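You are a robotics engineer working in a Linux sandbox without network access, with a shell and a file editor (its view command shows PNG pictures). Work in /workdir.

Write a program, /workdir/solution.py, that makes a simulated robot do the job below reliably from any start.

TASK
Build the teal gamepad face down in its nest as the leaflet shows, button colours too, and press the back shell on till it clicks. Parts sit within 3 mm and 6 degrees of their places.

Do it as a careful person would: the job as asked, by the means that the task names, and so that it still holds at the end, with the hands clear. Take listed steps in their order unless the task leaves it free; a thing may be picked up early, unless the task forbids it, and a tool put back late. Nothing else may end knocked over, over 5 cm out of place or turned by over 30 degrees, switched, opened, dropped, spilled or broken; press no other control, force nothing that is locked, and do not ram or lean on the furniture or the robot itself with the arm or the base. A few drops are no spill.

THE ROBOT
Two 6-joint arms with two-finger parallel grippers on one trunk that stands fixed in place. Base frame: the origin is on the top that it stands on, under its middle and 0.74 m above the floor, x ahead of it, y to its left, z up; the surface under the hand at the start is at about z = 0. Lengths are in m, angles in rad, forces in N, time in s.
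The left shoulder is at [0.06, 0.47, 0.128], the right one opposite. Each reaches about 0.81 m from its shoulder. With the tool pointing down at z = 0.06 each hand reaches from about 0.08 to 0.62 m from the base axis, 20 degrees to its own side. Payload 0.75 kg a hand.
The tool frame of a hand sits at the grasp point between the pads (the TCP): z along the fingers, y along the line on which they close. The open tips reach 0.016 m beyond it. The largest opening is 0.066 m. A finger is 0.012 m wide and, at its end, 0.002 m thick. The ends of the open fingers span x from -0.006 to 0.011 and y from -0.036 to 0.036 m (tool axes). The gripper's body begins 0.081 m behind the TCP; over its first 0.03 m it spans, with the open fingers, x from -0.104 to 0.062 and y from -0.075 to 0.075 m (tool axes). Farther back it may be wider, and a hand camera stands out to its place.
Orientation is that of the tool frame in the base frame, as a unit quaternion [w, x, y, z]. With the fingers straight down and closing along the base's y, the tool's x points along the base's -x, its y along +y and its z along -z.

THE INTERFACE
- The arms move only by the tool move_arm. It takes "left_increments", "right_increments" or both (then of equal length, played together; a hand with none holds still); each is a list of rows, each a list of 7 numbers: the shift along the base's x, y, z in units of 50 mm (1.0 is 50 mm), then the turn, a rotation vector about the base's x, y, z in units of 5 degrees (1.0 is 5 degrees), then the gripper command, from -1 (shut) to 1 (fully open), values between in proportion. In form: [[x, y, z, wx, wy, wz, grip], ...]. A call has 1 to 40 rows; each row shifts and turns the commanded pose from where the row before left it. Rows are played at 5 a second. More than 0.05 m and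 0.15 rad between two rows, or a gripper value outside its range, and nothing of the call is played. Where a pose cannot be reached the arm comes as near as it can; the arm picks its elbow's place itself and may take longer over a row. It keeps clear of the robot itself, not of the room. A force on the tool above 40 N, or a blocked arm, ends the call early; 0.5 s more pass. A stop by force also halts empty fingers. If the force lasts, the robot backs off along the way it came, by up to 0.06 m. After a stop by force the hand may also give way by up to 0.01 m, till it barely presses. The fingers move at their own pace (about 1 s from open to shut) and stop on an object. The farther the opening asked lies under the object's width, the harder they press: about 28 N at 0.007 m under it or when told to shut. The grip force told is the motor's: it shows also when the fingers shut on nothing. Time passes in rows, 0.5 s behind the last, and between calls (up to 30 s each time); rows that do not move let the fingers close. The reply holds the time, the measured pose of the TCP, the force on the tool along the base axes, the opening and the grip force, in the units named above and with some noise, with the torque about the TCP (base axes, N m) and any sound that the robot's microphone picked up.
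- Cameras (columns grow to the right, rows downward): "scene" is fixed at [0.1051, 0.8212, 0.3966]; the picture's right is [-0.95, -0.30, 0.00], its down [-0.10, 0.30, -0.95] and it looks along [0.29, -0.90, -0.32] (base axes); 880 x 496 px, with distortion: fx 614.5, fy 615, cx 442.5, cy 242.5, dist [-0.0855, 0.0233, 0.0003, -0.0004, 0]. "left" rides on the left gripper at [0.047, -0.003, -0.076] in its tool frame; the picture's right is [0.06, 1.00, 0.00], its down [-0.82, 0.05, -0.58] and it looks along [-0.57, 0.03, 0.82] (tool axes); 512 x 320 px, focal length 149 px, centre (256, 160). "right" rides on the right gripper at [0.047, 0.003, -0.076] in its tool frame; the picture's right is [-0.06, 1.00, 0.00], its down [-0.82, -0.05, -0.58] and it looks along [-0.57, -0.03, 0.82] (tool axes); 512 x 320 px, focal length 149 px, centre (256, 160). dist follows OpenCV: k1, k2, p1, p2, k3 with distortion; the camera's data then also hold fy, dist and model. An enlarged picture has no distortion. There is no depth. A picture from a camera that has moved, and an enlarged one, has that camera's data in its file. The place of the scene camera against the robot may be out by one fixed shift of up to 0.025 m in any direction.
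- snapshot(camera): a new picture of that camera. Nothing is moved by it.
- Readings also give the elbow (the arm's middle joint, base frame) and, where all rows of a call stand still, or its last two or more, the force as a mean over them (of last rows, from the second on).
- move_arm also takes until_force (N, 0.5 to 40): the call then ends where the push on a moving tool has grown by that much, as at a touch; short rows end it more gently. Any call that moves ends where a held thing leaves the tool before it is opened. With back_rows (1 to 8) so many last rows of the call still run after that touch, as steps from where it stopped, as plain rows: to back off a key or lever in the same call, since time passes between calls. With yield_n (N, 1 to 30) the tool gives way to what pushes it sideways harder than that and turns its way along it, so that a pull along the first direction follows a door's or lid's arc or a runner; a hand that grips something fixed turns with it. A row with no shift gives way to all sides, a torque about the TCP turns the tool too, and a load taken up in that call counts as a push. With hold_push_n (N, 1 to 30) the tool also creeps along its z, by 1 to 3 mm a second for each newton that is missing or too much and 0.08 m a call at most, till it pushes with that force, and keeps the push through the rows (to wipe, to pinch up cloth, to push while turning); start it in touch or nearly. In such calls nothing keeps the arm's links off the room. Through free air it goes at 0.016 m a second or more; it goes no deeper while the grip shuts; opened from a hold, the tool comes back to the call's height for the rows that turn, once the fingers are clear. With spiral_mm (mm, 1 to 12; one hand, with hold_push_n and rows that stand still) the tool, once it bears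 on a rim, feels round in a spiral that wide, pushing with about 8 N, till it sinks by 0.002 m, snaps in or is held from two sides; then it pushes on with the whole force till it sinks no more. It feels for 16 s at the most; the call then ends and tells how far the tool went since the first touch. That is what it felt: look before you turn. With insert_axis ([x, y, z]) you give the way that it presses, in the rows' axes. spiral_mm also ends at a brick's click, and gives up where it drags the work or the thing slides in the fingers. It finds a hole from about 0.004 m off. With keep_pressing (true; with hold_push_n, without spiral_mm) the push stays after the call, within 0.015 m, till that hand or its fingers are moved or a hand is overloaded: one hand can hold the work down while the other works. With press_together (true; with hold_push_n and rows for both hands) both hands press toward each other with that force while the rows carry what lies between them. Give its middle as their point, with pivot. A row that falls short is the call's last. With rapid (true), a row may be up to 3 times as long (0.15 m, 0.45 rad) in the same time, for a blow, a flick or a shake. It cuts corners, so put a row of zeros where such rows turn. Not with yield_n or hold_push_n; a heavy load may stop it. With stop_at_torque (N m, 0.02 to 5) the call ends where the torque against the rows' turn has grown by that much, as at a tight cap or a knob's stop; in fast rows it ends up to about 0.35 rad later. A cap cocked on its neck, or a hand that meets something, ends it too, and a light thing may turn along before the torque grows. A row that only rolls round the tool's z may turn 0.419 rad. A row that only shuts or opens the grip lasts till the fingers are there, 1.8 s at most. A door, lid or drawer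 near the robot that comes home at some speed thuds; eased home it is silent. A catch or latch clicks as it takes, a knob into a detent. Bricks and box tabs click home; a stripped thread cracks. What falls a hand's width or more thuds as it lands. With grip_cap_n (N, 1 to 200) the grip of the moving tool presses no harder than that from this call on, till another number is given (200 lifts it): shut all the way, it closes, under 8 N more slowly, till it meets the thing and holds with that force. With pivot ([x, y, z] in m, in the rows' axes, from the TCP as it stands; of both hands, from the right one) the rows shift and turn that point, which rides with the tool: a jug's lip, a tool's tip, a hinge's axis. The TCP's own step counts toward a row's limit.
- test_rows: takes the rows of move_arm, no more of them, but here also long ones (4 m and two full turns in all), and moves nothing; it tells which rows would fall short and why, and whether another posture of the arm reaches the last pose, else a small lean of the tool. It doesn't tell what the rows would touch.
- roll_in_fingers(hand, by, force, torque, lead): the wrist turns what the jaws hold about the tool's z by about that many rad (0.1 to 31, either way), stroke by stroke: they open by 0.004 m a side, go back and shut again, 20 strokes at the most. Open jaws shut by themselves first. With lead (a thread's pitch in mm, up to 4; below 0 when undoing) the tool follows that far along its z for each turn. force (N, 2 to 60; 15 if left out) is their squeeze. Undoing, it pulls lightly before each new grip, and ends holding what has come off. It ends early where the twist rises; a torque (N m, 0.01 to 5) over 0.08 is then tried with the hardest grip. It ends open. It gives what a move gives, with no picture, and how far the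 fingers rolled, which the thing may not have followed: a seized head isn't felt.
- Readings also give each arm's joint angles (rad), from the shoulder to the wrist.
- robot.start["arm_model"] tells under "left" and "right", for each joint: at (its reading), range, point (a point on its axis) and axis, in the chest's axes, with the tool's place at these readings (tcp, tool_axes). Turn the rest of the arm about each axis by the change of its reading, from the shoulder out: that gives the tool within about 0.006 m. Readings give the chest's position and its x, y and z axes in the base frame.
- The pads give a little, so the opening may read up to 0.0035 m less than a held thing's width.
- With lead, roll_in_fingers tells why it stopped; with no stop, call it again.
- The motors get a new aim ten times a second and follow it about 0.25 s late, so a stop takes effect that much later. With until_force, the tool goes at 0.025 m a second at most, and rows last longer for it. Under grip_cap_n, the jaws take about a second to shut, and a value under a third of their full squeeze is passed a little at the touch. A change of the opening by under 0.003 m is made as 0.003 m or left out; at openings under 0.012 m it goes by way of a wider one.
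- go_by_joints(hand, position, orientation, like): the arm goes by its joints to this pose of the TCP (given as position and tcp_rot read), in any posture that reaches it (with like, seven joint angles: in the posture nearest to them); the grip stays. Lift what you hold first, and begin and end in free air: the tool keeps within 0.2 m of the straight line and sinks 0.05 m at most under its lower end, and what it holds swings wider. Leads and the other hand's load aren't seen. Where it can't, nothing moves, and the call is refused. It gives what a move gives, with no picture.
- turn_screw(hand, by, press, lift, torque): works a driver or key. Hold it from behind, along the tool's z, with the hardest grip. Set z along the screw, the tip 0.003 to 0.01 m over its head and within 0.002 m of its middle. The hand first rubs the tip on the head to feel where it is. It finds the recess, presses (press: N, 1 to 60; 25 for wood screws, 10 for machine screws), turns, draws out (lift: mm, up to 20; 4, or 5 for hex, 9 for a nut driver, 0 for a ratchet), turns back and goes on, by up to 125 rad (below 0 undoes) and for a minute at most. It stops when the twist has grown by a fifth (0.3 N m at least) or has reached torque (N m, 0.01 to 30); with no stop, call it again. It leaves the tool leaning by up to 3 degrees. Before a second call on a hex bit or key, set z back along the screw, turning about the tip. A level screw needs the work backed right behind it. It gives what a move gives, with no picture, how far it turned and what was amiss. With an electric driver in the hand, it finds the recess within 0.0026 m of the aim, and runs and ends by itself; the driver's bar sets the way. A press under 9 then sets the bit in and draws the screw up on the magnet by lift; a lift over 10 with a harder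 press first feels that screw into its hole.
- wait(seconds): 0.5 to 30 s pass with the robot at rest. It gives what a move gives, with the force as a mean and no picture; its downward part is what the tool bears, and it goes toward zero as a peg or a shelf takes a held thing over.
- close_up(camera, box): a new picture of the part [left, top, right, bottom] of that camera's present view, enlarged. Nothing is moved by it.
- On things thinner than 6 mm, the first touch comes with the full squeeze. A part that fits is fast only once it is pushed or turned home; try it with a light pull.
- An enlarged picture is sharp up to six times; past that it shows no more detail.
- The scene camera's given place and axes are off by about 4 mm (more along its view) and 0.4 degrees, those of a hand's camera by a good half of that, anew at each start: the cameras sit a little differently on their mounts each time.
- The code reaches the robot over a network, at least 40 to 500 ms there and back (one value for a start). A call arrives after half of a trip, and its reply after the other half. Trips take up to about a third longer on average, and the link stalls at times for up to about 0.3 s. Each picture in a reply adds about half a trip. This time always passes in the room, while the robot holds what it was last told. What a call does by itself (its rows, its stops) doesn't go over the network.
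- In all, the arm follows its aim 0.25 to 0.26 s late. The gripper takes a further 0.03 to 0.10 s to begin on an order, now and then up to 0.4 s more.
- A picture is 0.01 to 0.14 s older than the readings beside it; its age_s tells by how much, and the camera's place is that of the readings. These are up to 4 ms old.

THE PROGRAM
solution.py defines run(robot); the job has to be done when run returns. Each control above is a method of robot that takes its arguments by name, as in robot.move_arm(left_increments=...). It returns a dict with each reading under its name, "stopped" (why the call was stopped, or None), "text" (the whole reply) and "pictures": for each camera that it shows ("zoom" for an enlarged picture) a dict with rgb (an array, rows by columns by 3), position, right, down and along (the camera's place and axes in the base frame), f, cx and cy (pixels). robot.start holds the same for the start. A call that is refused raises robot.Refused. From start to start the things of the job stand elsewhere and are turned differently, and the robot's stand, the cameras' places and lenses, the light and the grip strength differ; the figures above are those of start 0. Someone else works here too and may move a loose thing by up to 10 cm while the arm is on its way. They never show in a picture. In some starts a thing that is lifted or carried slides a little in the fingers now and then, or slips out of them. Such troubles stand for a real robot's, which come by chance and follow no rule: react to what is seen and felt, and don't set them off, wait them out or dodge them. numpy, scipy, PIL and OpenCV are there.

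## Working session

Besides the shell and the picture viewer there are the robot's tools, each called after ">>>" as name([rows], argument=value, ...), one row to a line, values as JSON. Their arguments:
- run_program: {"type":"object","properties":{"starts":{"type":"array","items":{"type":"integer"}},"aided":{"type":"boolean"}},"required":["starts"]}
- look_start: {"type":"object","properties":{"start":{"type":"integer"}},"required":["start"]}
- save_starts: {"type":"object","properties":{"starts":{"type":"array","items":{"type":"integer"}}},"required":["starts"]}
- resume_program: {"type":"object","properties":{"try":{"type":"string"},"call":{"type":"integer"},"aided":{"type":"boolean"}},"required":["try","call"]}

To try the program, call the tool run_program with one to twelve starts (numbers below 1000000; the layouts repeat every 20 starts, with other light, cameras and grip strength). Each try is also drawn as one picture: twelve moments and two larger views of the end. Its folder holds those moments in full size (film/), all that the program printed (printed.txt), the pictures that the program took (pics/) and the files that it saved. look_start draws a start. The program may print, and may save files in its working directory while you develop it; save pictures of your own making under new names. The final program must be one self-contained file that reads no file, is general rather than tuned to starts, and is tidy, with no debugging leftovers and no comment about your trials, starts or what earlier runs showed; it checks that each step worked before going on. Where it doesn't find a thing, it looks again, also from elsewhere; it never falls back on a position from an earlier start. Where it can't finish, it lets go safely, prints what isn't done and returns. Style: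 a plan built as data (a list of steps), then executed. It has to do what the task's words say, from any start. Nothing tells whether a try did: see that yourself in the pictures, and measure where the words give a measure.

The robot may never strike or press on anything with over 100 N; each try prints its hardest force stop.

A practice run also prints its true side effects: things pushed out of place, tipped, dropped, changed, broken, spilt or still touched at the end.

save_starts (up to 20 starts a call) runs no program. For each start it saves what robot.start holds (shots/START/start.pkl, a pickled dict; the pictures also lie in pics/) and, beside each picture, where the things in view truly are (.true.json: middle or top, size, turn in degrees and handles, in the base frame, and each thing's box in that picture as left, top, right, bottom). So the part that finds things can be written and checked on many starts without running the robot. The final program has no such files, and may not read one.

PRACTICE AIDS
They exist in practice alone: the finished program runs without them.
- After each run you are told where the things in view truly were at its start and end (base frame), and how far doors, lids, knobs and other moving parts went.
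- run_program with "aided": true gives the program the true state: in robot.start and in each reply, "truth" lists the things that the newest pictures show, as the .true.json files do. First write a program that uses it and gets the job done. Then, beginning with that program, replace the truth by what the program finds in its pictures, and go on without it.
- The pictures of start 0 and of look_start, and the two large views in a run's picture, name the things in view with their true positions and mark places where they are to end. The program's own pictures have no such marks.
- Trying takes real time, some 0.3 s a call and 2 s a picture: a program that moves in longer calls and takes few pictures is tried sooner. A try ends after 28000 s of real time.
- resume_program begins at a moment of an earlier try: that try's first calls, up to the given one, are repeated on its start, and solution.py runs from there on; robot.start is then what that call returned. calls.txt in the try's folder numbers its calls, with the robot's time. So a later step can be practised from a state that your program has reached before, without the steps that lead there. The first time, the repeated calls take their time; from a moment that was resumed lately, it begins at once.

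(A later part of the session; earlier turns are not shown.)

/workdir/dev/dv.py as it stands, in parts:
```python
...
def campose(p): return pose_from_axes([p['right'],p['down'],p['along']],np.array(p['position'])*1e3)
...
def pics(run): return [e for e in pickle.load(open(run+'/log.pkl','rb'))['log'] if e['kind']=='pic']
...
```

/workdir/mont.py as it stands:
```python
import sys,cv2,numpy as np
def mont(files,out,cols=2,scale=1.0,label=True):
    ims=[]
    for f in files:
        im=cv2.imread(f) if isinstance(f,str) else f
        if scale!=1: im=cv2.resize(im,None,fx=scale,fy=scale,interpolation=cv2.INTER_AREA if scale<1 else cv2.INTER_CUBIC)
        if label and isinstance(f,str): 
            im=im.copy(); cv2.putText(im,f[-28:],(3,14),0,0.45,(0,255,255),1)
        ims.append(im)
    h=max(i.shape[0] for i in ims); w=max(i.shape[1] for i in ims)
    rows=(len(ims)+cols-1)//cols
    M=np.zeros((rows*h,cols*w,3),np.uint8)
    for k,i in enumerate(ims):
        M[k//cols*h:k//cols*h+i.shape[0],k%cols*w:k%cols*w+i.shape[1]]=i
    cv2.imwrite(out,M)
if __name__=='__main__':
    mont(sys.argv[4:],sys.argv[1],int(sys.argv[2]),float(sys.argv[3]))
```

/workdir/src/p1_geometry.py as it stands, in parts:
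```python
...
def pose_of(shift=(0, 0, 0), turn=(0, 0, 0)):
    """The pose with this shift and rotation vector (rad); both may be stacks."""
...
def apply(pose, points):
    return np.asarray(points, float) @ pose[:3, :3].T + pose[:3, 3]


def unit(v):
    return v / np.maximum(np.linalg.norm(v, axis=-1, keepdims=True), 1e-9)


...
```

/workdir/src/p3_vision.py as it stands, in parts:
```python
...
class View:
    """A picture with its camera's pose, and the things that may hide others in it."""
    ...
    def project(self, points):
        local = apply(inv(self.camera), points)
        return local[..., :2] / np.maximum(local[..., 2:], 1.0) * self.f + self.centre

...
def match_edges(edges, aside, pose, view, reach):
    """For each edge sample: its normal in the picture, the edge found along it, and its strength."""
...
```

```bash
cd /workdir; cat src/p1_geometry.py src/p2_models.py
```

```text
"""Build the teal gamepad in its nest, as its leaflet shows.

Lengths are in mm. A pose is a 4x4 matrix in the base frame. Every part has a small
model (convex pieces and edges) that is fitted to enlarged hand camera pictures. The
arms are calibrated on the front shell, grasps are planned against a height map of the
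bench, and each part is measured in the fingers before it is set in and checked after.
"""
from dataclasses import dataclass, field

import cv2
import numpy as np
from scipy.interpolate import CubicSpline
from scipy.optimize import least_squares
from scipy.spatial import ConvexHull
from scipy.spatial.transform import Rotation

X, Y, Z = np.eye(3)


class Trouble(Exception):
    """A step did not work out; the message says how."""


# ----------------------------------------------------------------------------- geometry

def pose_of(shift=(0, 0, 0), turn=(0, 0, 0)):
    """The pose with this shift and rotation vector (rad); both may be stacks."""
    shift, turn = np.broadcast_arrays(np.asarray(shift, float), np.asarray(turn, float))
    pose = np.zeros(shift.shape[:-1] + (4, 4))
    turns = Rotation.from_rotvec(turn.reshape(-1, 3).copy()).as_matrix()
    pose[..., :3, :3] = turns.reshape(shift.shape[:-1] + (3, 3))
    pose[..., :3, 3] = shift
    pose[..., 3, 3] = 1
    return pose


def turned(axis, degrees):
    return pose_of(turn=np.radians(np.asarray(degrees, float))[..., None] * axis)


def pose_from_axes(axes, place):
    """The pose whose x, y and z axes are the given (rounded) rows."""
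    u, _, v = np.linalg.svd(np.array(axes, float).T)
    pose = pose_of(place)
    pose[:3, :3] = u @ v
    return pose


inv = np.linalg.inv


def apply(pose, points):
    return np.asarray(points, float) @ pose[:3, :3].T + pose[:3, 3]


def unit(v):
    return v / np.maximum(np.linalg.norm(v, axis=-1, keepdims=True), 1e-9)


def norm(v):
    return float(np.linalg.norm(v))


def moved(pose, step):
    """The pose shifted by step[:3] and turned about its own origin by step[3:], in base axes."""
    new = pose_of(pose[:3, 3] + step[:3], step[3:])
    new[:3, :3] = new[:3, :3] @ pose[:3, :3]
    return new


def raised(pose, height):
    return pose_of(height * Z) @ pose


def gap(pose, start):
    """The step that moves start to pose."""
    turn = Rotation.from_matrix(pose[:3, :3] @ start[:3, :3].T).as_rotvec()
    return np.r_[pose[:3, 3] - start[:3, 3], turn]


def tilt_of(pose):
    return np.degrees(np.arccos(np.clip(pose[..., 2, 2], -1, 1)))


def heading_of(direction):
    return np.degrees(np.arctan2(direction[1], direction[0]))


def angle_about(axis, a, b):
    """The signed angle from a to b, seen along the axis."""
    along = (a @ axis) * (b @ axis)
    return np.arctan2(np.cross(a, b) @ axis, (a * b).sum(-1) - along)


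def circle(radius, centre=(0, 0), corners=40):
    angle = np.arange(corners) * 2 * np.pi / corners
    return np.c_[np.cos(angle), np.sin(angle)] * radius + centre


def rectangle(half_x, half_y, centre=(0, 0)):
    return np.array([(1, 1), (-1, 1), (-1, -1), (1, -1)]) * [half_x, half_y] + np.array(centre, float)


def plus_sign(reach, half, centre=(0, 0)):
    arm = np.array([(reach, -half), (reach, half), (half, half)], float)
    quarter = np.array([(0, 1), (-1, 0)])
    return np.vstack([arm @ np.linalg.matrix_power(quarter, k) for k in range(4)]) + centre


def rings_of(outline, levels):
    """Copies of a counter-clockwise outline, one for each (inset, height)."""
    along = unit(np.roll(outline, -1, 0) - outline)
    out = np.c_[along[:, 1], -along[:, 0]]
    before = np.roll(out, 1, 0)
    mitre = (out + before) / (1 + (out * before).sum(1, keepdims=True))
    return np.array([np.c_[outline - inset * mitre, np.full(len(outline), z)] for inset, z in levels])


class Solid:
    """A convex piece; `coloured` tells whether it shows its part's colour."""

    def __init__(self, points, coloured=True):
        points = np.reshape(points, (-1, 3)).astype(float)
        hull = ConvexHull(points)
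        self.points = points[hull.vertices]
        self.planes = np.unique(hull.equations.round(4), axis=0)
        self.coloured = coloured

    def span(self, origin, rays):
        """Where origin + t * ray enters and leaves the piece; it enters later if it misses."""
        slope = rays @ self.planes[:, :3].T
        slope = np.where(abs(slope) < 1e-9, 1e-9, slope)
        t = -(origin @ self.planes[:, :3].T + self.planes[:, 3]) / slope
        return np.where(slope < 0, t, -np.inf).max(-1), np.where(slope > 0, t, np.inf).min(-1)


def prism(outline, low, high, coloured=True):
    return Solid(rings_of(outline, [(0, low), (0, high)]), coloured)


def colour_key(rgb):
    """Weights of red, green and blue that answer to this colour and not to grey."""
    chroma = np.array(rgb, float) - np.mean(rgb)
    return unit(chroma)


LIGHT = np.ones(3) / 3
EDGE = np.dtype([("at", float, 3), ("along", float, 3), ("upper", float, 3), ("lower", float, 3),
                 ("key", float, 3), ("signed", bool), ("ridge", bool)])


def edges_of(outline, levels, key, ridges=(), signed=True, outlines=True, spacing=1.2):
    """Sample points on the edges of a body lofted through the levels.

    An edge counts where it is part of the body's outline, and the rings named in `ridges`
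    also wherever the face above them shows. Across a signed edge the key falls outward.
    """
    rings = rings_of(outline, levels)
    forward = np.roll(rings, -1, 1) - rings
    upward = rings[1:] - rings[:-1]
    sides = unit(np.cross(forward[:-1], upward))
    faces = np.concatenate([[-Z + 0 * rings[0]], sides, [Z + 0 * rings[0]]])
    lines = [(rings[k], forward[k], faces[k + 1], faces[k], k in ridges)
             for k in range(len(rings)) if outlines or k in ridges]
    if outlines:
        lines += [(rings[k], upward[k], np.roll(sides[k], 1, 0), sides[k], False) for k in range(len(sides))]
    samples = []
    for starts, runs, uppers, lowers, ridge in lines:
        for start, run, upper, lower in zip(starts, runs, uppers, lowers):
            count = max(1, round(norm(run) / spacing))
            samples += [(start + run * (k + 0.5) / count, unit(run), upper, lower, key, signed, ridge)
                        for k in range(count)]
    return np.array(samples, EDGE)


def marking(outline, height, key, spacing=1.2):
    """The border of a flat patch that faces up."""
    return edges_of(outline, [(0, height)], key, ridges=[0], outlines=False, spacing=spacing)


# ------------------------------------------------------------------------------- models

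@dataclass(eq=False)
class Model:
    """The shape and looks of a thing, with its origin in the middle of its underside."""
    solids: list
    edges: np.ndarray
    colour: object = None       # (hue, hue tolerance, least saturation), "dark" or "light"

    def __post_init__(self):
        self.points = np.vstack([solid.points for solid in self.solids])
        self.middle = (self.points.min(0) + self.points.max(0)) / 2
        self.radius = np.linalg.norm(self.points - self.middle, axis=1).max()


BOARD_TOP, FLOOR, RIM, TAB_TOP = 6.0, 25.0, 33.0, 42.0
PCB_SEAT, PCB_THICK, FRAME_TOP, STICK_LENGTH, STAND_TOP = 34.0, 1.6, 5.6, 25.0, 32.0
CLUSTER, CROSS_HOLE = np.array([0.0, 48.0]), np.array([0.0, -48.0])
BUTTON_HOLES = {"far": (13, 48), "left": (0, 61), "near": (-13, 48), "right": (0, 35)}
CUPS = [(-51, 65), (-51, -65)]
HALF_OUTLINE = np.array([
    (24.11, 0), (24.16, 11.57), (24.65, 24.49), (26.72, 34.36), (28.64, 45.34), (26.87, 56.14),
    (22.04, 64.51), (13.03, 71.19), (-0.87, 76.2), (-14.76, 78.94), (-32.63, 81.66), (-50.55, 82.71),
    (-61.41, 81.74), (-68.88, 78.06), (-74.04, 68.67), (-70.37, 59.32), (-62.05, 52.3), (-51.92, 46.98),
    (-42.18, 41.08), (-35.6, 33.44), (-34.3, 22.49), (-33.99, 10.58), (-34.17, 0)])
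BUTTON_COLOURS = {"red": ((200, 25, 25), (0, 14, 0.55)), "yellow": ((230, 180, 10), (47, 12, 0.6)),
                  "green": ((25, 160, 65), (138, 20, 0.5)), "blue": ((20, 80, 200), (219, 16, 0.55))}
TEAL = (177, 14, 0.45)


def gamepad_outline(corners):
    loop = np.vstack([HALF_OUTLINE, HALF_OUTLINE[-2:0:-1] * [1, -1], HALF_OUTLINE[:1]])
    length = np.r_[0, np.cumsum(np.linalg.norm(np.diff(loop, axis=0), axis=1))]
    return CubicSpline(length, loop, bc_type="periodic")(np.arange(corners) * length[-1] / corners)


def gamepad_pieces(levels):
    """A body with the gamepad's outline, as a waist and two handles."""
    outline = gamepad_outline(120)
    rings = rings_of(outline, levels)
    x, y = outline.T
    regions = [abs(y) < 32] + [(side * y > 30) & (x > -37) for side in (1, -1)] \
        + [(side * y > 30) & (x < -30) for side in (1, -1)]
    return [Solid(rings[:, region]) for region in regions]


def front_shell_model():
    """The front shell; its frame is also the work board's, with z = 0 on the bench."""
    holes = [circle(5.6, centre, 24) for centre in BUTTON_HOLES.values()]
    holes += [circle(10.2, (-17, y), 32) for y in (20, -20)] + [plus_sign(13.27, 4.77, CROSS_HOLE)]
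    edges = [marking(hole[::-1], FLOOR, LIGHT, 2) for hole in holes]
    edges.append(marking(gamepad_outline(220), RIM, LIGHT, 3))
    return Model(gamepad_pieces([(0, 22), (0, FLOOR)]), np.concatenate(edges), "light")


def shell_fittings():
    """What stands on the front shell's floor, and the nest around it."""
    def wall(outline, thickness, top):
        rings = rings_of(outline, [(0, FLOOR), (thickness, FLOOR), (0, top), (thickness, top)])
        return [Solid(rings[:, [k - 1, k]]) for k in range(len(outline))]

    solids = wall(gamepad_outline(56), 2.2, RIM) + [prism(circle(2, CLUSTER, 8), FLOOR, 33.5),
                                                   prism(circle(3, (-25.5, 0), 8), FLOOR, PCB_SEAT)]
    for side in (1, -1):
        solids += wall(circle(13.5, (-51, 65 * side), 12), 1.8, 31)
        solids += [prism(circle(3.5, (13, 24 * side), 8), FLOOR, PCB_SEAT),
                   prism(circle(2, (13, 24 * side), 8), PCB_SEAT, 41)]
        for half, (x, y), low, high in [((1, 4), (25, 43), FLOOR, TAB_TOP), ((4, 1.5), (-21, 76), FLOOR, TAB_TOP),
                                        ((3.5, 2.5), (-44.5, 46), FLOOR, TAB_TOP), ((3, 6), (32, 45), 0, 31),
                                        ((8, 3.5), (-24, 84), 0, 31), ((3, 5.5), (-78, 68), 0, 31)]:
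            solids.append(prism(rectangle(*half, (x, y * side)), low, high))
    return solids


def board_fittings():
    """The work board with its handles, the pads' pedestals and the main board's stands."""
    solids = [prism(rectangle(130, 310), 0, BOARD_TOP)]
    solids += [prism(rectangle(54, 5, (0, y)), BOARD_TOP, 44) for y in (300, -300)]
    solids += [prism(circle(12, (-45, y), 12), BOARD_TOP, 14) for y in (190, 250)]
    solids += [prism(rectangle(23, 4, (80, y)), BOARD_TOP, STAND_TOP) for y in (-140, -230)]
    return solids


def button_model(name):
    rgb, colour = BUTTON_COLOURS[name]
    levels = [(2.7, 0), (1.7, 1), (1.7, 9), (0, 9), (0, 13)]
    solids = [Solid(rings_of(circle(7, corners=24), part)) for part in (levels[:3], levels[3:])]
    return Model(solids, edges_of(circle(7), levels, colour_key(rgb), ridges=[4], spacing=0.8), colour)


def cross_model():
    solids = [prism(circle(15, corners=24), 9, 13), prism(rectangle(13, 4.5), 0, 9),
              prism(rectangle(4.5, 13), 0, 9), prism(circle(1.8, corners=8), 13, 17)]
    edges = [edges_of(circle(15, corners=60), [(0, 9), (0, 13)], -LIGHT),
             edges_of(plus_sign(13, 4.5), [(0, 0), (0, 9)], -LIGHT, spacing=0.6)]
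    return Model(solids, np.concatenate(edges), "dark")


def pad_model():
    key = colour_key((140, 190, 215)) + LIGHT / 2
    edges = [edges_of(circle(17.5, corners=72), [(0, 0), (0, 4)], key, ridges=[1]),
             marking(circle(2.6, corners=20)[::-1], 4, key)]
    return Model([prism(circle(17.5, corners=24), 0, 4)], np.concatenate(edges), (197, 16, 0.17))


def motor_model():
    angle = np.radians(np.linspace(-100, 100, 21))
    weight = 9 * np.c_[np.cos(angle), np.sin(angle)]
    can = [(0, 0), (0, 14), (1, 15)]
    edges = [edges_of(circle(11, corners=48), can, LIGHT, ridges=[1], signed=False),
             edges_of(weight, [(0, 16), (0, 21)], colour_key((190, 140, 30)), spacing=0.9)]
    solids = [Solid(rings_of(circle(11, corners=24), can), False), prism(weight, 16, 21)]
    return Model(solids, np.concatenate(edges), (41, 14, 0.5))


def main_board_model():
    """The main board, with z = 0 on its underside; the thumbsticks hang below."""
    key = colour_key((105, 30, 135))
    plate, frame = rectangle(24, 60), rectangle(17.3, 27.3, (-4, 0))
    edges = [edges_of(plate, [(0, 0), (0, PCB_THICK)], key, spacing=2.5),
             edges_of(frame, [(0, PCB_THICK), (0, FRAME_TOP)], -key, spacing=2.5)]
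    solids = [prism(plate, 0, PCB_THICK)]
    walls = rings_of(frame, [(0, PCB_THICK), (2, PCB_THICK), (0, FRAME_TOP), (0.7, FRAME_TOP)])
    solids += [Solid(walls[:, [k - 1, k]], False) for k in range(4)]
    for side in (1, -1):
        edges += [marking(circle(2.3, (19, 24 * side), 10)[::-1], PCB_THICK, key),
                  marking(rectangle(5, 5, (-4, 41 * side))[::-1], PCB_THICK + 1, key, 2.5)]
        solids += [prism(rectangle(2.5, 3.5, (-19.5, 54 * side)), PCB_THICK, 5, False),
                   prism(rectangle(5, 5, (-4, 41 * side)), PCB_THICK, PCB_THICK + 1, False),
                   prism(rectangle(8, 8, (-11, 20 * side)), -7, 0, False),
                   prism(circle(8.5, (-11, 20 * side), 12), -STICK_LENGTH, -21, False),
                   prism(circle(4, (-11, 20 * side), 8), -21, -7, False)]
    solids.append(prism(rectangle(3.5, 5, (21, 0)), PCB_THICK, 4.8, False))
    return Model(solids, np.concatenate(edges), (282, 22, 0.4))


def battery_model():
    edges = edges_of(rectangle(15, 25), [(0, 0), (0, 8.5), (0.5, 9)], LIGHT, ridges=[1], signed=False)
    return Model([prism(rectangle(15, 25), 0, 9)], edges, "light")


BACK_PROFILE = [(0, 0), (0, 6), (0.9, 10.6), (3.5, 14.5), (7.4, 17.1), (11, 18)]


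def back_shell_model():
    key = colour_key((10, 150, 145))
    edges = [edges_of(gamepad_outline(160), BACK_PROFILE, key, spacing=4),
             marking(rectangle(9, 20, (-3, 0))[::-1], 18, key, 2)]
    return Model(gamepad_pieces(BACK_PROFILE), np.concatenate(edges), TEAL)


FINGER_LEVELS = [(0, 6, 0, 1.2), (20, 13.6, 2.4, 12), (45, 23, 5.5, 23.5), (60, 28.5, 7, 29),
                 (97, 22, 8, 30)]     # back from the tip: half width, inner face, outer face


def finger_rings(opening, side):
    """One finger in the tool frame, whose origin is taken midway between the very tips."""
    return np.array([[(x, side * (opening / 2 + y), -back) for x, y in
                      [(half, inner), (half, outer), (-half, outer), (-half, inner)]]
                     for back, half, inner, outer in FINGER_LEVELS])


def fingers_model(opening):
    """Both fingers, with the edges near their tips that stand out against the bench."""
    samples, solids = [], []
    for side in (1, -1):
        rings = finger_rings(opening, side)
        solids.append(Solid(rings))
        for start, end in [(rings[0, 3], rings[0, 0]), (rings[0, 1], rings[1, 1]), (rings[1, 3], rings[0, 3])]:
            samples += [(start + (end - start) * k, -side * unit(end - start), X - Z, -X + Z, -LIGHT, True, False)
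                        for k in np.linspace(0.1, 0.9, 14)]
    return Model(solids, np.array(samples, EDGE))
```

```bash
cd /workdir; cat src/p3_vision.py; cat dev/dv.py dev/t1.py dev/base0.py dev/kin.py
```

```text
# ------------------------------------------------------------------------------- vision

class View:
    """A picture with its camera's pose, and the things that may hide others in it."""

    def __init__(self, picture, camera, balance, covers=()):
        self.rgb = picture["rgb"].astype(np.float32) * balance.astype(np.float32)
        self.f, self.centre = picture["f"], np.array([picture["cx"], picture["cy"]])
        self.size = np.array(self.rgb.shape[1::-1])
        self.camera = camera
        self.covers = list(covers)      # (solids, pose)
        self.blurs = {}

    def project(self, points):
        local = apply(inv(self.camera), points)
        return local[..., :2] / np.maximum(local[..., 2:], 1.0) * self.f + self.centre

    def scale_at(self, point):
        """Pixels per mm."""
        return self.f / max((point - self.camera[:3, 3]) @ self.camera[:3, 2], 1.0)

    def point_at(self, pixel, height):
        """Where the line of sight through a pixel meets a level plane."""
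        ray = self.camera[:3, :3] @ np.r_[(np.asarray(pixel) - self.centre) / self.f, 1]
        return self.camera[:3, 3] + ray * (height - self.camera[2, 3]) / min(ray[2], -1e-3)

    def inside(self, pixels, margin=2):
        return ((pixels > margin) & (pixels < self.size - margin)).all(-1)

    def sample(self, pixels, blur=0, image=None):
        if image is None:
            if blur not in self.blurs:
                self.blurs[blur] = cv2.GaussianBlur(self.rgb, (0, 0), blur) if blur else self.rgb
            image = self.blurs[blur]
        at = (pixels - 0.5).astype(np.float32)
        return cv2.remap(image, at[..., 0], at[..., 1], cv2.INTER_LINEAR, borderMode=cv2.BORDER_REPLICATE)

    def blocked(self, points, things, near=0.0, far=1.0):
        """Which lines of sight meet one of the things between these fractions of the way."""
        hit = np.zeros(len(points), bool)
        for solids, pose in things:
            eye = apply(inv(pose), self.camera[:3, 3])
            rays = apply(inv(pose), points) - eye
            for solid in solids:
                enter, leave = solid.span(eye, rays)
                hit |= (enter < leave) & (enter < far) & (leave > near)
        return hit

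    def silhouette(self, solids, pose, shrink=1.0, corner=(0, 0), shape=None, whole=False):
        """A picture that is 1 where the coloured pieces (or all of them) show."""
        image = np.zeros(shape or self.rgb.shape[:2], np.uint8)
        points = [apply(pose, solid.points) for solid in solids]
        eye = self.camera[:3, 3]
        order = sorted(range(len(solids)), key=lambda k: -norm(points[k].mean(0) - eye))
        for k in order:
            pixels = np.clip(self.project(points[k]) / shrink - corner - 0.5, -4000, 4000)
            hull = cv2.convexHull(np.round(pixels * 8).astype(np.int32))
            cv2.fillConvexPoly(image, hull, int(whole or solids[k].coloured), shift=3)
        return image

    def covered(self):
        mask = np.zeros(self.rgb.shape[:2], np.uint8)
        for solids, pose in self.covers:
            mask |= self.silhouette(solids, pose, whole=True)
        return cv2.dilate(mask, np.ones((3, 3), np.uint8)) > 0

    def likeness(self, colour):
        """From -1 to 1 for each pixel: how much it looks like the colour."""
        rgb = cv2.GaussianBlur(self.rgb, (0, 0), 0.8)
        hue, saturation, value = cv2.split(cv2.cvtColor(rgb, cv2.COLOR_RGB2HSV))
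        free = ~self.covered()
        if colour in ("dark", "light"):
            grey = free & (saturation < 0.25)
            ratio = np.log((value + 5) / (np.median(value[grey]) + 5 if grey.any() else 128))
            score = (-ratio - 0.3) / 0.2 if colour == "dark" else (ratio - 0.15) / 0.1
            score = np.minimum(score, (0.2 * value + 12 - saturation * value) / 5)
        else:
            middle, tolerance, least = colour
            score = np.minimum((tolerance - abs((hue - middle + 180) % 360 - 180)) / 4, (saturation - least) / 0.06)
            score = np.minimum(score, (saturation * value - 14) / 5)
        return np.where(free, np.clip(score, -1, 1), 0).astype(np.float32)


def visible_edges(model, pose, view):
    """The model's edge samples that the view shows, and for each a direction across it."""
    edges = model.edges
    sight = apply(inv(pose), view.camera[:3, 3]) - edges["at"]
    upper, lower = ((edges[face] * sight).sum(1) > 0 for face in ("upper", "lower"))
    keep = np.where(edges["ridge"], upper | lower & (edges["upper"] * edges["lower"]).any(1), upper != lower)
    keep &= upper | ((edges["upper"] * edges["lower"]).sum(1) > -0.99)
    edges, upper, sight = edges[keep], upper[keep], sight[keep]
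    across = np.cross(edges["along"], np.where(upper[:, None], edges["upper"], -edges["lower"]))
    aside = unit(np.cross(edges["along"], sight))
    aside *= np.sign((aside * across).sum(1, keepdims=True))
    beside = apply(pose, edges["at"] + 0.3 * aside + 0.8 * unit(sight))
    keep = view.inside(view.project(beside), 3)
    keep &= ~view.blocked(beside, [(model.solids, pose)] + view.covers)
    keep &= ~view.blocked(apply(pose, edges["at"] - 0.5 * aside), view.covers)
    if model.colour == "dark":
        keep &= ~view.blocked(apply(pose, edges["at"] + aside), [(model.solids, pose)] + view.covers, far=9)
    return edges[keep], aside[keep]


def match_edges(edges, aside, pose, view, reach):
    """For each edge sample: its normal in the picture, the edge found along it, and its strength."""
    pixels = view.project(apply(pose, edges["at"]))
    along = unit(view.project(apply(pose, edges["at"] + 0.1 * edges["along"])) - pixels)
    normal = np.c_[-along[:, 1], along[:, 0]]
    normal *= np.sign(((view.project(apply(pose, edges["at"] + 0.1 * aside)) - pixels) * normal).sum(1))[:, None]
    pace = max(0.5, reach / 10)
    offsets = np.arange(-np.ceil(reach / pace) - 3, np.ceil(reach / pace) + 4) * pace
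    line = pixels[:, None] + normal[:, None] * offsets[:, None]
    profile = sum(view.sample(line + k * pace * along[:, None], int(pace)) for k in (-3, 0, 3)) / 3
    profile = (profile * edges["key"][:, None]).sum(2)
    fall = profile[:, :-4] - profile[:, 4:]
    fall = np.where(edges["signed"][:, None], fall, abs(fall))
    offsets = offsets[2:-2]
    peak = (fall[:, 1:-1] >= fall[:, :-2]) & (fall[:, 1:-1] > fall[:, 2:])
    merit = peak * np.sqrt(np.maximum(fall[:, 1:-1], 0)) * np.exp(-0.5 * (offsets[1:-1] / reach) ** 2)
    best, rows = merit.argmax(1) + 1, np.arange(len(edges))
    before, top, after = (fall[rows, best + k] for k in (-1, 0, 1))
    offset = offsets[best] + pace * 0.5 * (before - after) / np.minimum(before - 2 * top + after, -1e-6)
    strength = np.clip((top - 3) / 9, 0, 1) * (merit.max(1) > 0)
    return normal, pixels + normal * np.clip(offset, -2 * reach, 2 * reach)[:, None], strength


@dataclass
class Fit:
    pose: np.ndarray
    quality: float = 0.0    # the share of the edges in view that were found where the model has them
    count: int = 0          # edge samples in view


def belief(pose, shift, turn, axes=np.eye(3)):
    """A prior on a pose: spreads in mm and degrees, along and about the given axes (columns)."""
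    weights = np.zeros((6, 6))
    weights[:3, :3] = axes.T / np.broadcast_to(shift, 3)[:, None]
    weights[3:, 3:] = axes.T / np.radians(np.broadcast_to(turn, 3))[:, None]
    return pose, weights.T @ weights


def refine(model, pose, views, reaches, prior):
    """Fit the model's edges to the views, looking as far (mm) as each reach says in turn."""
    expected, firmness = prior
    found = total = 0
    for reach in reaches:
        matches = []
        for view in views:
            edges, aside = visible_edges(model, pose, view)
            if len(edges) >= 8:
                scale = view.scale_at(apply(pose, model.middle))
                span = max(2.0, reach * scale)
                matches.append((view, edges["at"], span, scale, *match_edges(edges, aside, pose, view, span)))
        for _ in range(5):
            normal_matrix, pull = firmness.copy(), -firmness @ gap(pose, expected)
            found = total = 0
            for view, at, span, scale, normal, target, strength in matches:
                points = apply(pose, at)
                miss = ((target - view.project(points)) * normal).sum(1)
                local = apply(inv(view.camera), points)
                slope = np.c_[normal, -(normal * local[:, :2]).sum(1) / local[:, 2]] * view.f / local[:, 2:]
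                slope = slope @ view.camera[:3, :3].T
                slope = np.c_[slope, np.cross(points - pose[:3, 3], slope)]
                spread = max(0.5, span / 5)
                weight = strength / (1 + (miss / spread) ** 2) / spread ** 2 * min(1, 60 / len(at))
                normal_matrix += slope.T @ (slope * weight[:, None])
                pull += slope.T @ (weight * miss)
                found += (np.minimum(1, 2 * strength) * (abs(miss) < max(0.8, 0.2 * scale))).sum()
                total += len(at)
            pose = moved(pose, np.linalg.solve(normal_matrix, pull))
    return Fit(pose, found / max(total, 1), total)


def overlap(model, pose, view, likeness):
    """How well the model's colour covers the matching pixels around it, up to 1."""
    shape = view.silhouette(model.solids, pose) > 0
    grow = max(3, int(4 * view.scale_at(apply(pose, model.middle))))
    around = cv2.dilate(view.silhouette(model.solids, pose, whole=True), np.ones((2 * grow + 1,) * 2, np.uint8)) > 0
    seen = likeness > 0
    return (shape & seen).sum() / max(1, (around & seen | shape & (likeness < 0)).sum())


def slide(model, poses, view, likeness, reach):
    """Slide each pose on its level, by up to `reach`, onto matching pixels; the best come first."""
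    middle = np.mean([apply(pose, model.middle) for pose in poses], axis=0)
    scale = view.scale_at(middle)
    shrink = max(1.0, model.radius * scale / 32)
    small = cv2.resize(likeness, None, fx=1 / shrink, fy=1 / shrink, interpolation=cv2.INTER_AREA)
    play = int(reach * scale / shrink) + 1
    half = int(1.6 * model.radius * scale / shrink) + 2
    results = []
    for pose in poses:
        centre = apply(pose, model.middle)
        pixel = view.project(centre)
        corner = np.round(pixel / shrink) - half
        shape = view.silhouette(model.solids, pose, shrink, corner, (2 * half, 2 * half)).astype(np.float32)
        window = cv2.warpAffine(small, np.c_[np.eye(2), play - corner], (2 * (half + play),) * 2,
                                flags=cv2.INTER_NEAREST, borderValue=-0.3)
        _, score, _, best = cv2.minMaxLoc(cv2.matchTemplate(window, shape, cv2.TM_CCORR))
        shift = view.point_at(pixel + (np.array(best) - play) * shrink, centre[2]) - centre
        results.append((score, pose_of(shift) @ pose))
    return [pose for _, pose in sorted(results, key=lambda result: -result[0])]
"""dev helpers: loads the sources into this namespace"""
import glob,pickle,sys,os
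sys.path.insert(0,'/workdir')
for _f in sorted(glob.glob('/workdir/src/p*.py')): exec(compile(open(_f).read(),_f,'exec'))
from mont import mont
np.set_printoptions(precision=2,suppress=True,linewidth=200)
def campose(p): return pose_from_axes([p['right'],p['down'],p['along']],np.array(p['position'])*1e3)
def draw(view,items,s=2,gam=0.7,text='',crop=None):
    im=(255*np.clip(view.rgb[...,::-1]/255,0,1)**gam).astype(np.uint8); im=cv2.resize(im,None,fx=s,fy=s,interpolation=cv2.INTER_CUBIC)
    for model,pose in items:
        if isinstance(model,list):
            for so in model:
                h=cv2.convexHull(np.round((view.project(apply(pose,so.points))*s-0.5)*8).astype(np.int32)); cv2.polylines(im,[h],True,(0,200,255),1,cv2.LINE_AA,3)
            continue
        e,a=visible_edges(model,pose,view)
        if len(e)==0: continue
        n,t,st=match_edges(e,a,pose,view,3); uv=view.project(apply(pose,e['at'])); miss=abs(((t-uv)*n).sum(1))
        for p,m,w in zip(uv,miss,st): cv2.circle(im,tuple(np.round((p*s-0.5)*8).astype(int)),6,(0,255,0) if m<1 and w>0.3 else (255,0,255),-1,cv2.LINE_AA,3)
    cv2.putText(im,text,(3,14),0,0.45,(0,255,255),1)
    return im
def pics(run): return [e for e in pickle.load(open(run+'/log.pkl','rb'))['log'] if e['kind']=='pic']
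def ps(T): return f"{T[:3,3]} tilt {tilt_of(T):.1f} yaw {heading_of(T[:3,0]):.1f}"
from dv import *
P=pics('../runs/009_start0'); ims=[]
NOM={'left':pose_from_axes([[0.0575,0.9983,0],[-0.8209,0.0473,-0.5694],[-0.5681,0.033,0.822]],[47,-3,-92])}
for i in (6,7,11,17,21):
    e=P[i]; h=e['h']; r=e['r']; q=r[h+'_tcp_rot']; T=pose_of(np.array(r[h+'_position'])*1e3,Rotation.from_quat([*q[1:],q[0]]).as_rotvec())@pose_of(16*Z)
    cam=inv(T)@campose(e['pic']); v=View(e['pic'],cam,np.ones(3)); m=fingers_model(r[h+'_gripper_width']*1e3)
    f=refine(m,np.eye(4),[v],[3,2,1,.5,.5],belief(np.eye(4),3,0.3)); print(i,cam[:3,3],f.quality,f.count,gap(f.pose,np.eye(4))*[1,1,1,57,57,57])
    ims.append(draw(v,[(m.solids,f.pose),(m,f.pose)],s=1.5,gam=0.5))
mont(ims[:4],'../v/a.png',2)
import numpy as np, cv2, time, pickle
from scipy.spatial.transform import Rotation as Rot
def q2R(q): return Rot.from_quat([q[1],q[2],q[3],q[0]]).as_matrix()
def rv(R): return Rot.from_matrix(R).as_rotvec()
def Rv(v): return Rot.from_rotvec(v).as_matrix()
DOWN=np.diag([-1.,1,-1])
def down(yaw_deg,tilt=(0,0)): return Rv(np.radians([tilt[0],tilt[1],0]))@Rv([0,0,np.radians(yaw_deg)])@DOWN
LOG=[]
class Arm:
    def __init__(s,robot,h):
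        s.r=robot; s.h=h; s.last=robot.start
        s.p=np.array(robot.start[h+'_position']); s.R=q2R(robot.start[h+'_tcp_rot']); s.g=1.0
    def rows(s,rows,**k):
        r=s.r.move_arm(**{s.h+'_increments':[list(map(float,x)) for x in rows]},**k)
        for x in rows:
            s.p=s.p+np.array(x[:3])*0.05; s.R=Rv(np.radians(5*np.array(x[3:6])))@s.R; s.g=x[6]
        s.last=r
        LOG.append(dict(kind='move',h=s.h,p=s.p.copy(),R=s.R.copy(),rows=rows,k=k,r={a:b for a,b in r.items() if a not in('pictures','text')}))
        return r
    def go(s,p=None,R=None,g=None,step=0.03,hold=0,**k):
        p=s.p if p is None else np.array(p,float); R=s.R if R is None else R; g=s.g if g is None else g
        d=p-s.p; w=rv(R@s.R.T); n=int(max(1,np.ceil(np.linalg.norm(d)/step),np.ceil(np.linalg.norm(w)/0.13)))
        rows=[list(d/n/0.05)+list(np.degrees(w)/n/5)+[g]]*n+[[0]*6+[g]]*hold
        while len(rows)>40: s.rows(rows[:40],**k); rows=rows[40:]
        return s.rows(rows,**k)
    def pos(s): return np.array(s.last[s.h+'_position'])
    def rot(s): return q2R(s.last[s.h+'_tcp_rot'])
    def pic(s,box=None,tag='',cam=None):
        cam=cam or s.h
        r=s.r.snapshot(camera=cam) if box is None else s.r.close_up(camera=cam,box=[float(b) for b in box])
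        p=r['pictures'][cam if box is None else 'zoom']
        LOG.append(dict(kind='pic',h=s.h,cam=cam,tag=tag,pic=p,box=box,p=s.p.copy(),R=s.R.copy(),truth=r.get('truth'),r={a:b for a,b in s.last.items() if a not in('pictures','text')}))
        return p
def proj(p,X):
    d=np.array(X)-p['position']
    x=d@p['right']/(d@p['along']); y=d@p['down']/(d@p['along'])
    if 'dist' in p:
        k=p['dist']; r2=x*x+y*y; s=1+k[0]*r2+k[1]*r2*r2; x*=s;y*=s
    return np.stack([p['cx']+p['f']*x,p['cy']+p['f']*y],-1)
def run(robot):
    t=time.time()
    try: main(robot)
    finally:
        pickle.dump(dict(log=LOG,start={k:v for k,v in robot.start.items()}),open('log.pkl','wb')); print('real',round(time.time()-t,1))
import numpy as np
from scipy.spatial.transform import Rotation as Rot
def q2R(q): return Rot.from_quat([q[1],q[2],q[3],q[0]]).as_matrix()
def rv(R): return Rot.from_matrix(R).as_rotvec()
def Rv(v): return Rot.from_rotvec(v).as_matrix()
IDX=[0,1,3,4,5,6]
class Kin:
    def __init__(s,start,h):
        m=start['arm_model'][h]; c=np.array(start['chest position'])
        c=np.array([0,0,0.128])
        s.at=np.array(m['at'])[IDX]; s.pt=np.array(m['point'])[IDX]+c; s.ax=np.array(m['axis'])[IDX]; s.ax/=np.linalg.norm(s.ax,axis=1)[:,None]
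        s.tcp=np.array(m['tcp'])+c; U,_,V=np.linalg.svd(np.array(m['tool_axes']).T); s.R0=U@V
    def fk(s,q,jac=False):
        R=np.eye(3); t=np.zeros(3); A=[];P=[]
        for i in range(6):
            A.append(R@s.ax[i]); P.append(R@s.pt[i]+t)
            Ri=Rv(s.ax[i]*(q[i]-s.at[i])); t=R@(s.pt[i]-Ri@s.pt[i])+t; R=R@Ri
        p=R@s.tcp+t
        if jac:
            A=np.array(A);P=np.array(P)
            return p,R@s.R0,np.vstack([np.cross(A,p-P).T,A.T])
        return p,R@s.R0
    def ik(s,p,R,q):
        q=np.array(q,float)
        for _ in range(30):
            a,B,J=s.fk(q,True); e=np.r_[p-a,rv(R@B.T)]
            d=np.linalg.solve(J,e); q+=d*min(1,0.3/max(1e-9,abs(d).max()))
            if abs(d).max()<1e-7: break
        return q
```

```bash
cd /workdir; python3 - <<'E'
import pickle,numpy as np
s=pickle.load(open('shots/0/start.pkl','rb'))
print(s.keys()); print(s['arm_model'])
L=pickle.load(open('runs/009_start0/log.pkl','rb'))['log']
P=[e for e in L if e['kind']=='pic']
for i,e in enumerate(P): print(i,e['h'],e['tag'],e['box'],e['r'][e['h']+'_gripper_width'],round(e['pic']['f'],1),e['pic']['cx'],e['pic']['cy'])
import sys; sys.path.insert(0,'/workdir')
from mont import mont
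import cv2
ims=[(255*(P[i]['pic']['rgb'][...,::-1]/255.)**0.5).astype(np.uint8) for i in (6,7,9,11,13,15)]
mont(ims,'v/a.png',2,1.5)
E
```

```text
dict_keys(['stopped', 'text', 'time_s', 'left_position', 'left_tcp_rot', 'left_wrist_force', 'left_torque', 'left_gripper_width', 'left_gripper_force', 'left_joint angles', 'left_elbow', 'right_position', 'right_tcp_rot', 'right_wrist_force', 'right_torque', 'right_gripper_width', 'right_gripper_force', 'right_joint angles', 'right_elbow', 'chest position', 'chest axes', 'pictures', 'arm_model'])
{'left': {'at': [0.88593, 0.20193, 0.0, 1.21213, 0.0, 1.7387, 0.88383], 'range': [[-3.05433, 3.05433], [-1.81514, 1.22173], [0.0, 0.0], [0.03491, 3.10669], [-3.05433, 3.05433], [-1.8326, 2.19911], [-3.05433, 3.05433]], 'point': [[0.06, 0.47, -0.048], [0.06, 0.47, 0.0], [0.06, 0.47, 0.0], [0.135, 0.3782, 0.282], [0.2599, 0.2252, 0.3132], [0.3224, 0.1487, 0.3288], [0.3217, 0.1496, 0.2241]], 'axis': [[0.0, 0.0, -1.0], [0.7745, 0.6326, 0.0], [0.0, 0.0, 0.0], [0.7745, 0.6326, 0.0], [-0.6248, 0.765, -0.1561], [0.7745, 0.6326, 0.0], [0.007, -0.0086, 0.9999]], 'slides': [False, False, False, False, False, False, False], 'tcp': [0.3211, 0.1504, 0.1291], 'tool_axes': [[-1.0, 0.0013, 0.0062], [0.0013, 1.0, 0.0086], [-0.0062, 0.0086, -0.9999]]}, 'right': {'at': [0.91996, 0.37437, 0.0, 1.04144, -0.00035, 1.73835, 0.91979], 'range': [[-3.05433, 3.05433], [-1.81514, 1.22173], [0.0, 0.0], [0.03491, 3.10669], [-3.05433, 3.05433], [-1.8326, 2.19911], [-3.05433, 3.05433]], 'point': [[0.06, -0.47, -0.048], [0.06, -0.47, 0.0], [0.06, -0.47, 0.0], [0.16, -0.3386, 0.2575], [0.2798, -0.1814, 0.2884], [0.3396, -0.1028, 0.3038], [0.3389, -0.1039, 0.1991]], 'axis': [[0.0, 0.0, 1.0], [-0.7956, 0.6059, 0.0], [0.0, 0.0, 0.0], [-0.7956, 0.6059, 0.0], [0.5986, 0.786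, 0.1544], [-0.7955, 0.6059, -0.0004], [-0.0073, -0.0103, -0.9999]], 'slides': [False, False, False, False, False, False, False], 'tcp': [0.3382, -0.1049, 0.1041], 'tool_axes': [[-1.0, 0.0007, 0.0065], [0.0006, 0.9999, -0.0103], [-0.0066, -0.0103, -0.9999]]}}
0 left side17 [np.float64(154.44033551486297), 0, np.float64(696.3484531880499), np.float64(305.43912087034175)] 0.0661 969.2 468.3 395.3
1 left side17 [np.float64(352.77630487278884), np.float64(173.92702741957777), np.float64(499.44297153945547), np.float64(256.59369408624445)] 0.0661 3679.7 538.3 412.2
2 left side107 [np.float64(155.74811120801752), 0, np.float64(698.9564055087908), np.float64(306.17194769679946)] 0.0661 966.7 464.8 394.1
3 left side107 [np.float64(354.6538721230305), np.float64(174.194465145746), np.float64(501.32053878969714), np.float64(256.8611318124127)] 0.0661 3679.7 526.9 410.3
4 left side107 [np.float64(155.68670153876252), 0, np.float64(699.0119423150295), np.float64(306.2378629829869)] 0.0 966.7 464.8 394.1
5 left side107 [np.float64(354.65095571790346), np.float64(173.81068886192438), np.float64(501.3176223845701), np.float64(256.47735552859103)] 0.0 3679.7 526.9 412.7
6 left g1 None 0.0655 149.2 256.0 160.0
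7 left g1 0.0655 [176, 100, 336, 200] 0.0655 477.3 256.0 192.0
8 left g0.5 None 0.0496 149.2 256.0 160.0
9 left g0.5 0.0496 [176, 100, 336, 200] 0.0496 477.3 256.0 192.0
10 left g0 None 0.0325 149.2 256.0 160.0
11 left g0 0.0325 [176, 100, 336, 200] 0.0325 477.3 256.0 192.0
12 left g-0.5 None 0.0165 149.2 256.0 160.0
13 left g-0.5 0.0165 [176, 100, 336, 200] 0.0165 477.3 256.0 192.0
14 left g-1 None 0.0 149.2 256.0 160.0
15 left g-1 0.0 [176, 100, 336, 200] 0.0 477.3 256.0 192.0
16 right g1 None 0.0661 149.2 256.0 160.0
17 right g1 0.0661 [176, 100, 336, 200] 0.0661 477.3 256.0 192.0
18 right g0.5 None 0.0499 149.2 256.0 160.0
19 right g0.5 0.0499 [176, 100, 336, 200] 0.0499 477.3 256.0 192.0
20 right g0 None 0.0331 149.2 256.0 160.0
21 right g0 0.0331 [176, 100, 336, 200] 0.0331 477.3 256.0 192.0
22 right g-0.5 None 0.0171 149.2 256.0 160.0
23 right g-0.5 0.0171 [176, 100, 336, 200] 0.0171 477.3 256.0 192.0
24 right g-1 None 0.0 149.2 256.0 160.0
25 right g-1 0.0 [176, 100, 336, 200] 0.0 477.3 256.0 192.0
```

View /workdir/v/a.png

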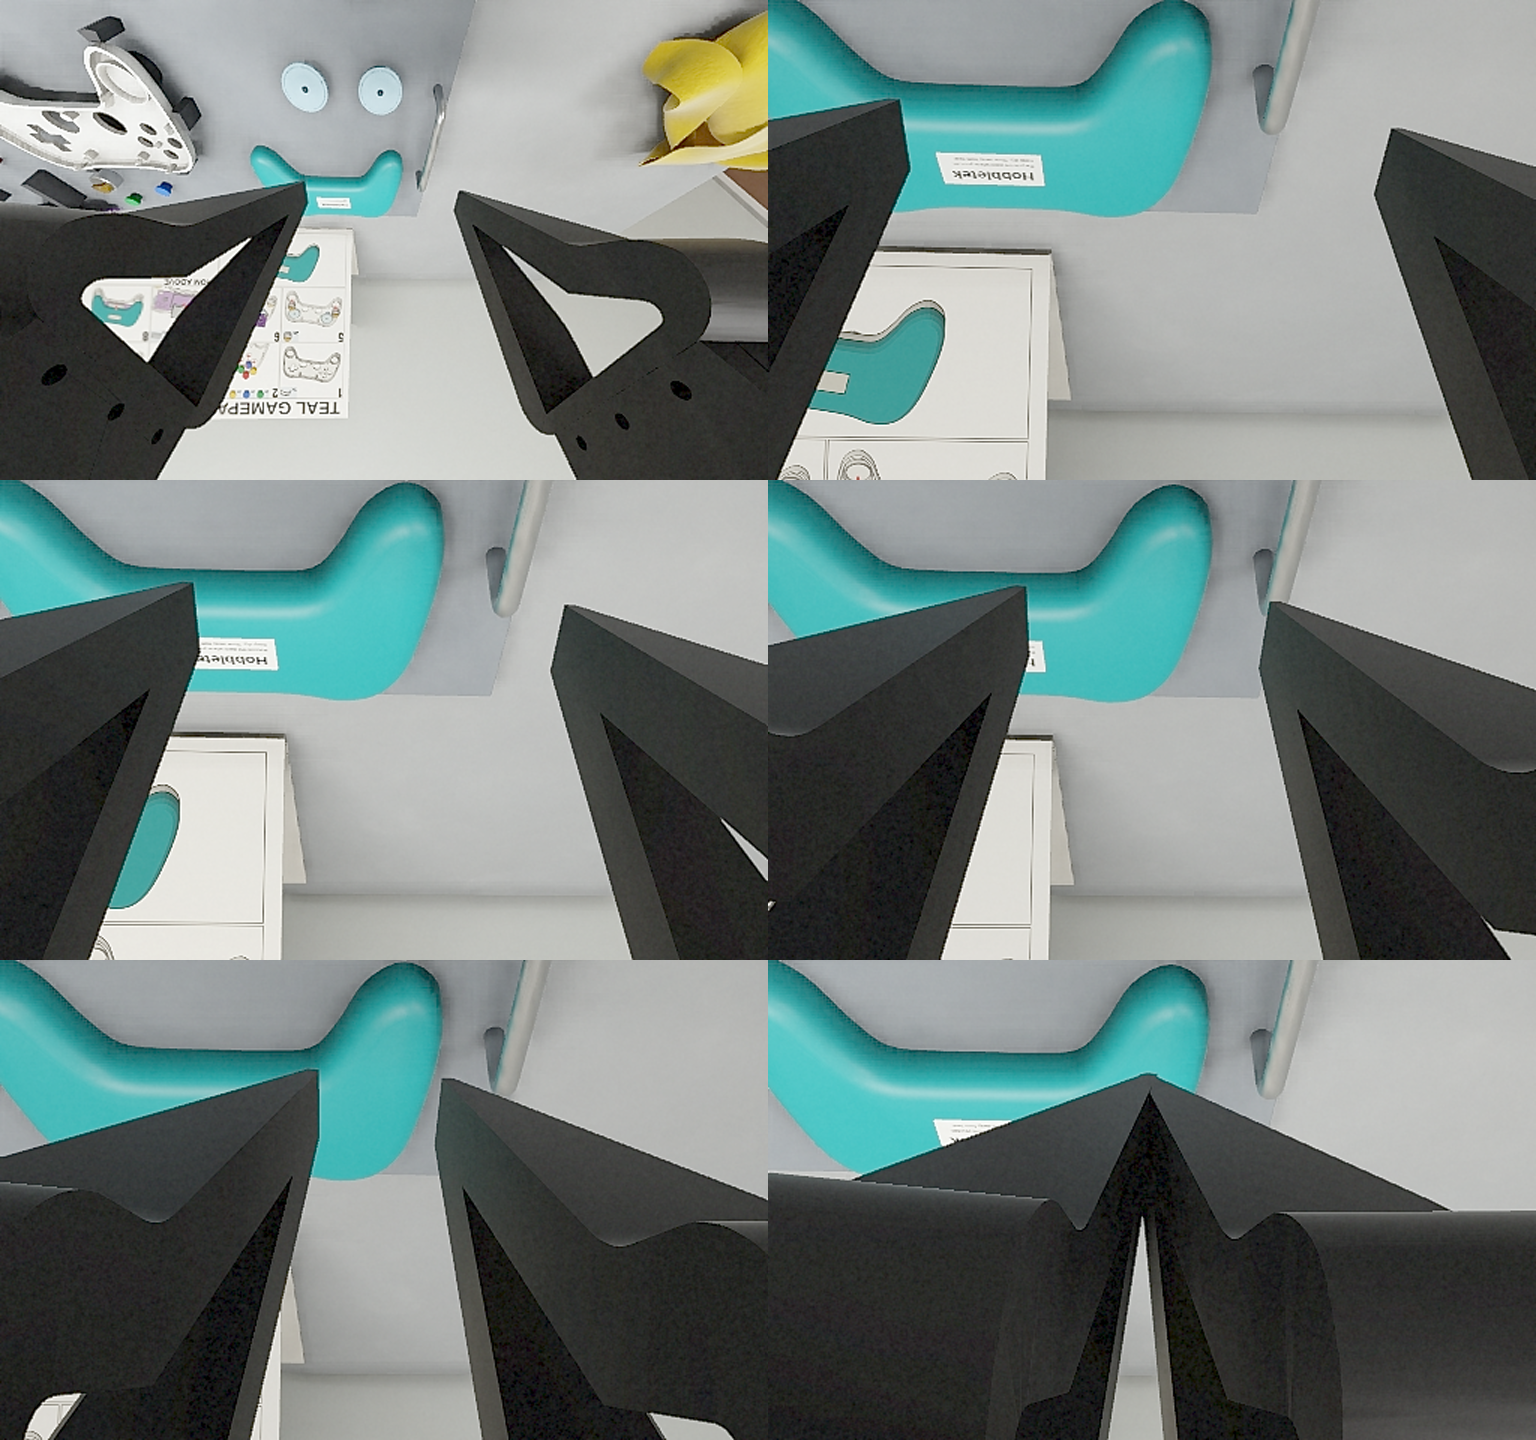

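```bash
cd /workdir/dev; cat > t1.py <<'E'
from dv import *
P=pics('../runs/009_start0'); obs=[]
def tip(r,h):
    q=r[h+'_tcp_rot']; return pose_of(np.array(r[h+'_position'])*1e3,Rotation.from_quat([*q[1:],q[0]]).as_rotvec())@pose_of(16*Z)
for i in (7,9,11,13,17,19,21,23):
    e=P[i]; h=e['h']; r=e['r']; obs.append([View(e['pic'],inv(tip(r,h))@campose(e['pic']),np.ones(3)),r[h+'_gripper_width']*1e3,('0',h)])
for s in range(1,20):
    st=pickle.load(open(f'../shots/{s}/start.pkl','rb'))
    for h in('left','right'):
        p=st['pictures'][h]; obs.append([View(p,inv(tip(st,h))@campose(p),np.ones(3)),66.0,(str(s),h)])
for o in obs[::7]: print(o[2],o[0].camera[:3,3],o[0].f,o[1])
keys=sorted({o[2] for o in obs})
def lines(g,w,side):
    xa,ya,dx1,dy1,xb,dx3,dy3,yi,zz=g
    k=np.linspace(0.08,0.92,16)[:,None]
    A=np.array([xa,ya,zz]);B=np.array([xb,yi,zz]);C=np.array([xa,yi,zz])
    L=[A+k*22*np.array([dx1,dy1,-1]),C+k*(B-C),B+k*35*np.array([-dx3,dy3,-1])]
    D=[np.array([dx1,dy1,-1]),B-C,np.array([-dx3,dy3,-1])]
    O=[np.array([1,0,.5]),np.array([0,-1,0]),np.array([0,-1,0])]
    f=lambda a:(a)*[1,side,1]
    return f(np.vstack(L)+[0,w/2,0]),f(np.repeat(unit(np.array(D)),16,0)),f(np.repeat(np.array(O),16,0))
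g=np.array([6,1.5,.2,.55,-6,.38,.12,0,0]); off=np.zeros((len(keys),6)); dw=np.zeros(len(obs))
for reach in (4,3,2,1.5,1,1):
    M=[]
    for j,(v,w,k) in enumerate(obs):
        T=pose_of(off[keys.index(k),:3],off[keys.index(k),3:])
        for side in(1,-1):
            at,al,ou=lines(g,w+dw[j],side); e=np.zeros(len(at),EDGE); e['at']=at;e['along']=al;e['key']=-LIGHT;e['signed']=True
            n,t,s=match_edges(e,ou,T,v,max(2,reach*v.f/100)); M.append((j,side,n,t,s))
    def res(x):
        g=x[:9]; o=x[9:9+6*len(keys)].reshape(-1,6); d=x[9+6*len(keys):]; R=[]
        Ts=pose_of(o[:,:3],o[:,3:])
        for j,side,n,t,s in M:
            v,w,k=obs[j]; at,_,_=lines(g,w+d[j],side); R.append(((t-v.project(apply(Ts[keys.index(k)],at)))*n).sum(1)*s/0.3)
        return np.r_[np.concatenate(R),(o/[2,2,2,.004,.004,.004]).ravel(),d/np.where(np.arange(len(d))<8,0.3,0.1),(g[7])/0.1]
    from scipy.sparse import lil_matrix
    x=np.r_[g,off.ravel(),dw]; S=lil_matrix((len(res(x)),len(x))); S[:,:9]=1
    for m,(j,*_) in enumerate(M):
        kk=keys.index(obs[j][2]); S[48*m:48*m+48,9+6*kk:15+6*kk]=1; S[48*m:48*m+48,9+6*len(keys)+j]=1
    for i in range(len(x)-9): S[48*len(M)+i,9+i]=1
    r=least_squares(res,x,jac_sparsity=S,loss='soft_l1',max_nfev=25,x_scale='jac'); x=r.x; g=x[:9]; off=x[9:9+6*len(keys)].reshape(-1,6); dw=x[9+6*len(keys):]
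    print(reach,g,np.median(abs(r.fun[:48*len(M)]))*.3)
print(off.mean(0)*[1,1,1,57,57,57],off.std(0)*[1,1,1,57,57,57]); print(dw[:8]); print(off[:12]*[1,1,1,57,57,57])
E
time python3 t1.py
```

```text
('0', 'left') [ 47.1   -3.46 -90.93] 477.3 65.5
('0', 'right') [ 47.22   2.42 -91.59] 477.3 17.1
('4', 'left') [ 46.5   -3.3  -90.96] 149.2 66.0
('7', 'right') [ 46.55   3.29 -91.55] 149.2 66.0
('11', 'left') [ 46.49  -2.5  -90.47] 149.2 66.0
('14', 'right') [ 46.56   2.38 -91.86] 149.2 66.0
('18', 'left') [ 47.45  -2.75 -91.05] 149.2 66.0
4 [ 6.15  2.42  0.21  0.36 -3.84  0.37  0.1   0.31  0.12] 0.17054491900767058
3 [ 6.39  6.13  0.29  0.12 -2.32  0.36  0.1   0.4   1.08] 0.11021498957456759
2 [ 6.28  7.18  0.3   0.07 -2.21  0.35  0.1   0.45  1.15] 0.0814456893993137
1.5 [ 6.31  6.9   0.28  0.13 -2.28  0.36  0.1   0.44  1.29] 0.07157191471760606
1 [ 6.61  5.24  0.24  0.27 -2.47  0.36  0.1   0.58  1.59] 0.06673862693118268
1 [ 6.77  4.42  0.23  0.34 -2.55  0.36  0.1   0.64  1.72] 0.06695745296663969
[0.07 0.11 0.84 0.38 0.38 0.15] [2.42 1.25 4.92 1.46 1.77 1.91]
[16.95 12.22  7.66  3.12 -1.09 -0.84 -1.18 -1.35]
[[-8.64 -1.21 24.11  0.35  0.5   0.12]
 [ 1.49 -0.8  -2.51  0.17 -0.12  0.29]
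 [-0.06  0.1   0.82 -0.07 -0.07  0.38]
 [ 4.13 -0.88 -2.36 -0.04  0.01  0.  ]
 [ 2.9   1.3  -0.58  0.16  0.16 -0.01]
 [ 2.   -0.71 -5.   -0.05  0.13  0.07]
 [-0.58  3.85  0.49  0.02 -0.09  0.22]
 [-1.    0.68  0.02 -0.12  0.01 -0.02]
 [ 3.49  0.95 -2.32  0.12  0.24  0.22]
 [-1.78 -1.84 -2.93 -0.32  7.47 -8.81]
 [ 3.47 -2.19 -2.21  0.31  0.02  0.05]
 [ 2.5  -0.74  2.26  1.76 -0.21  1.84]]
real	0m18.611s
user	0m17.674s
sys	0m0.290s
```

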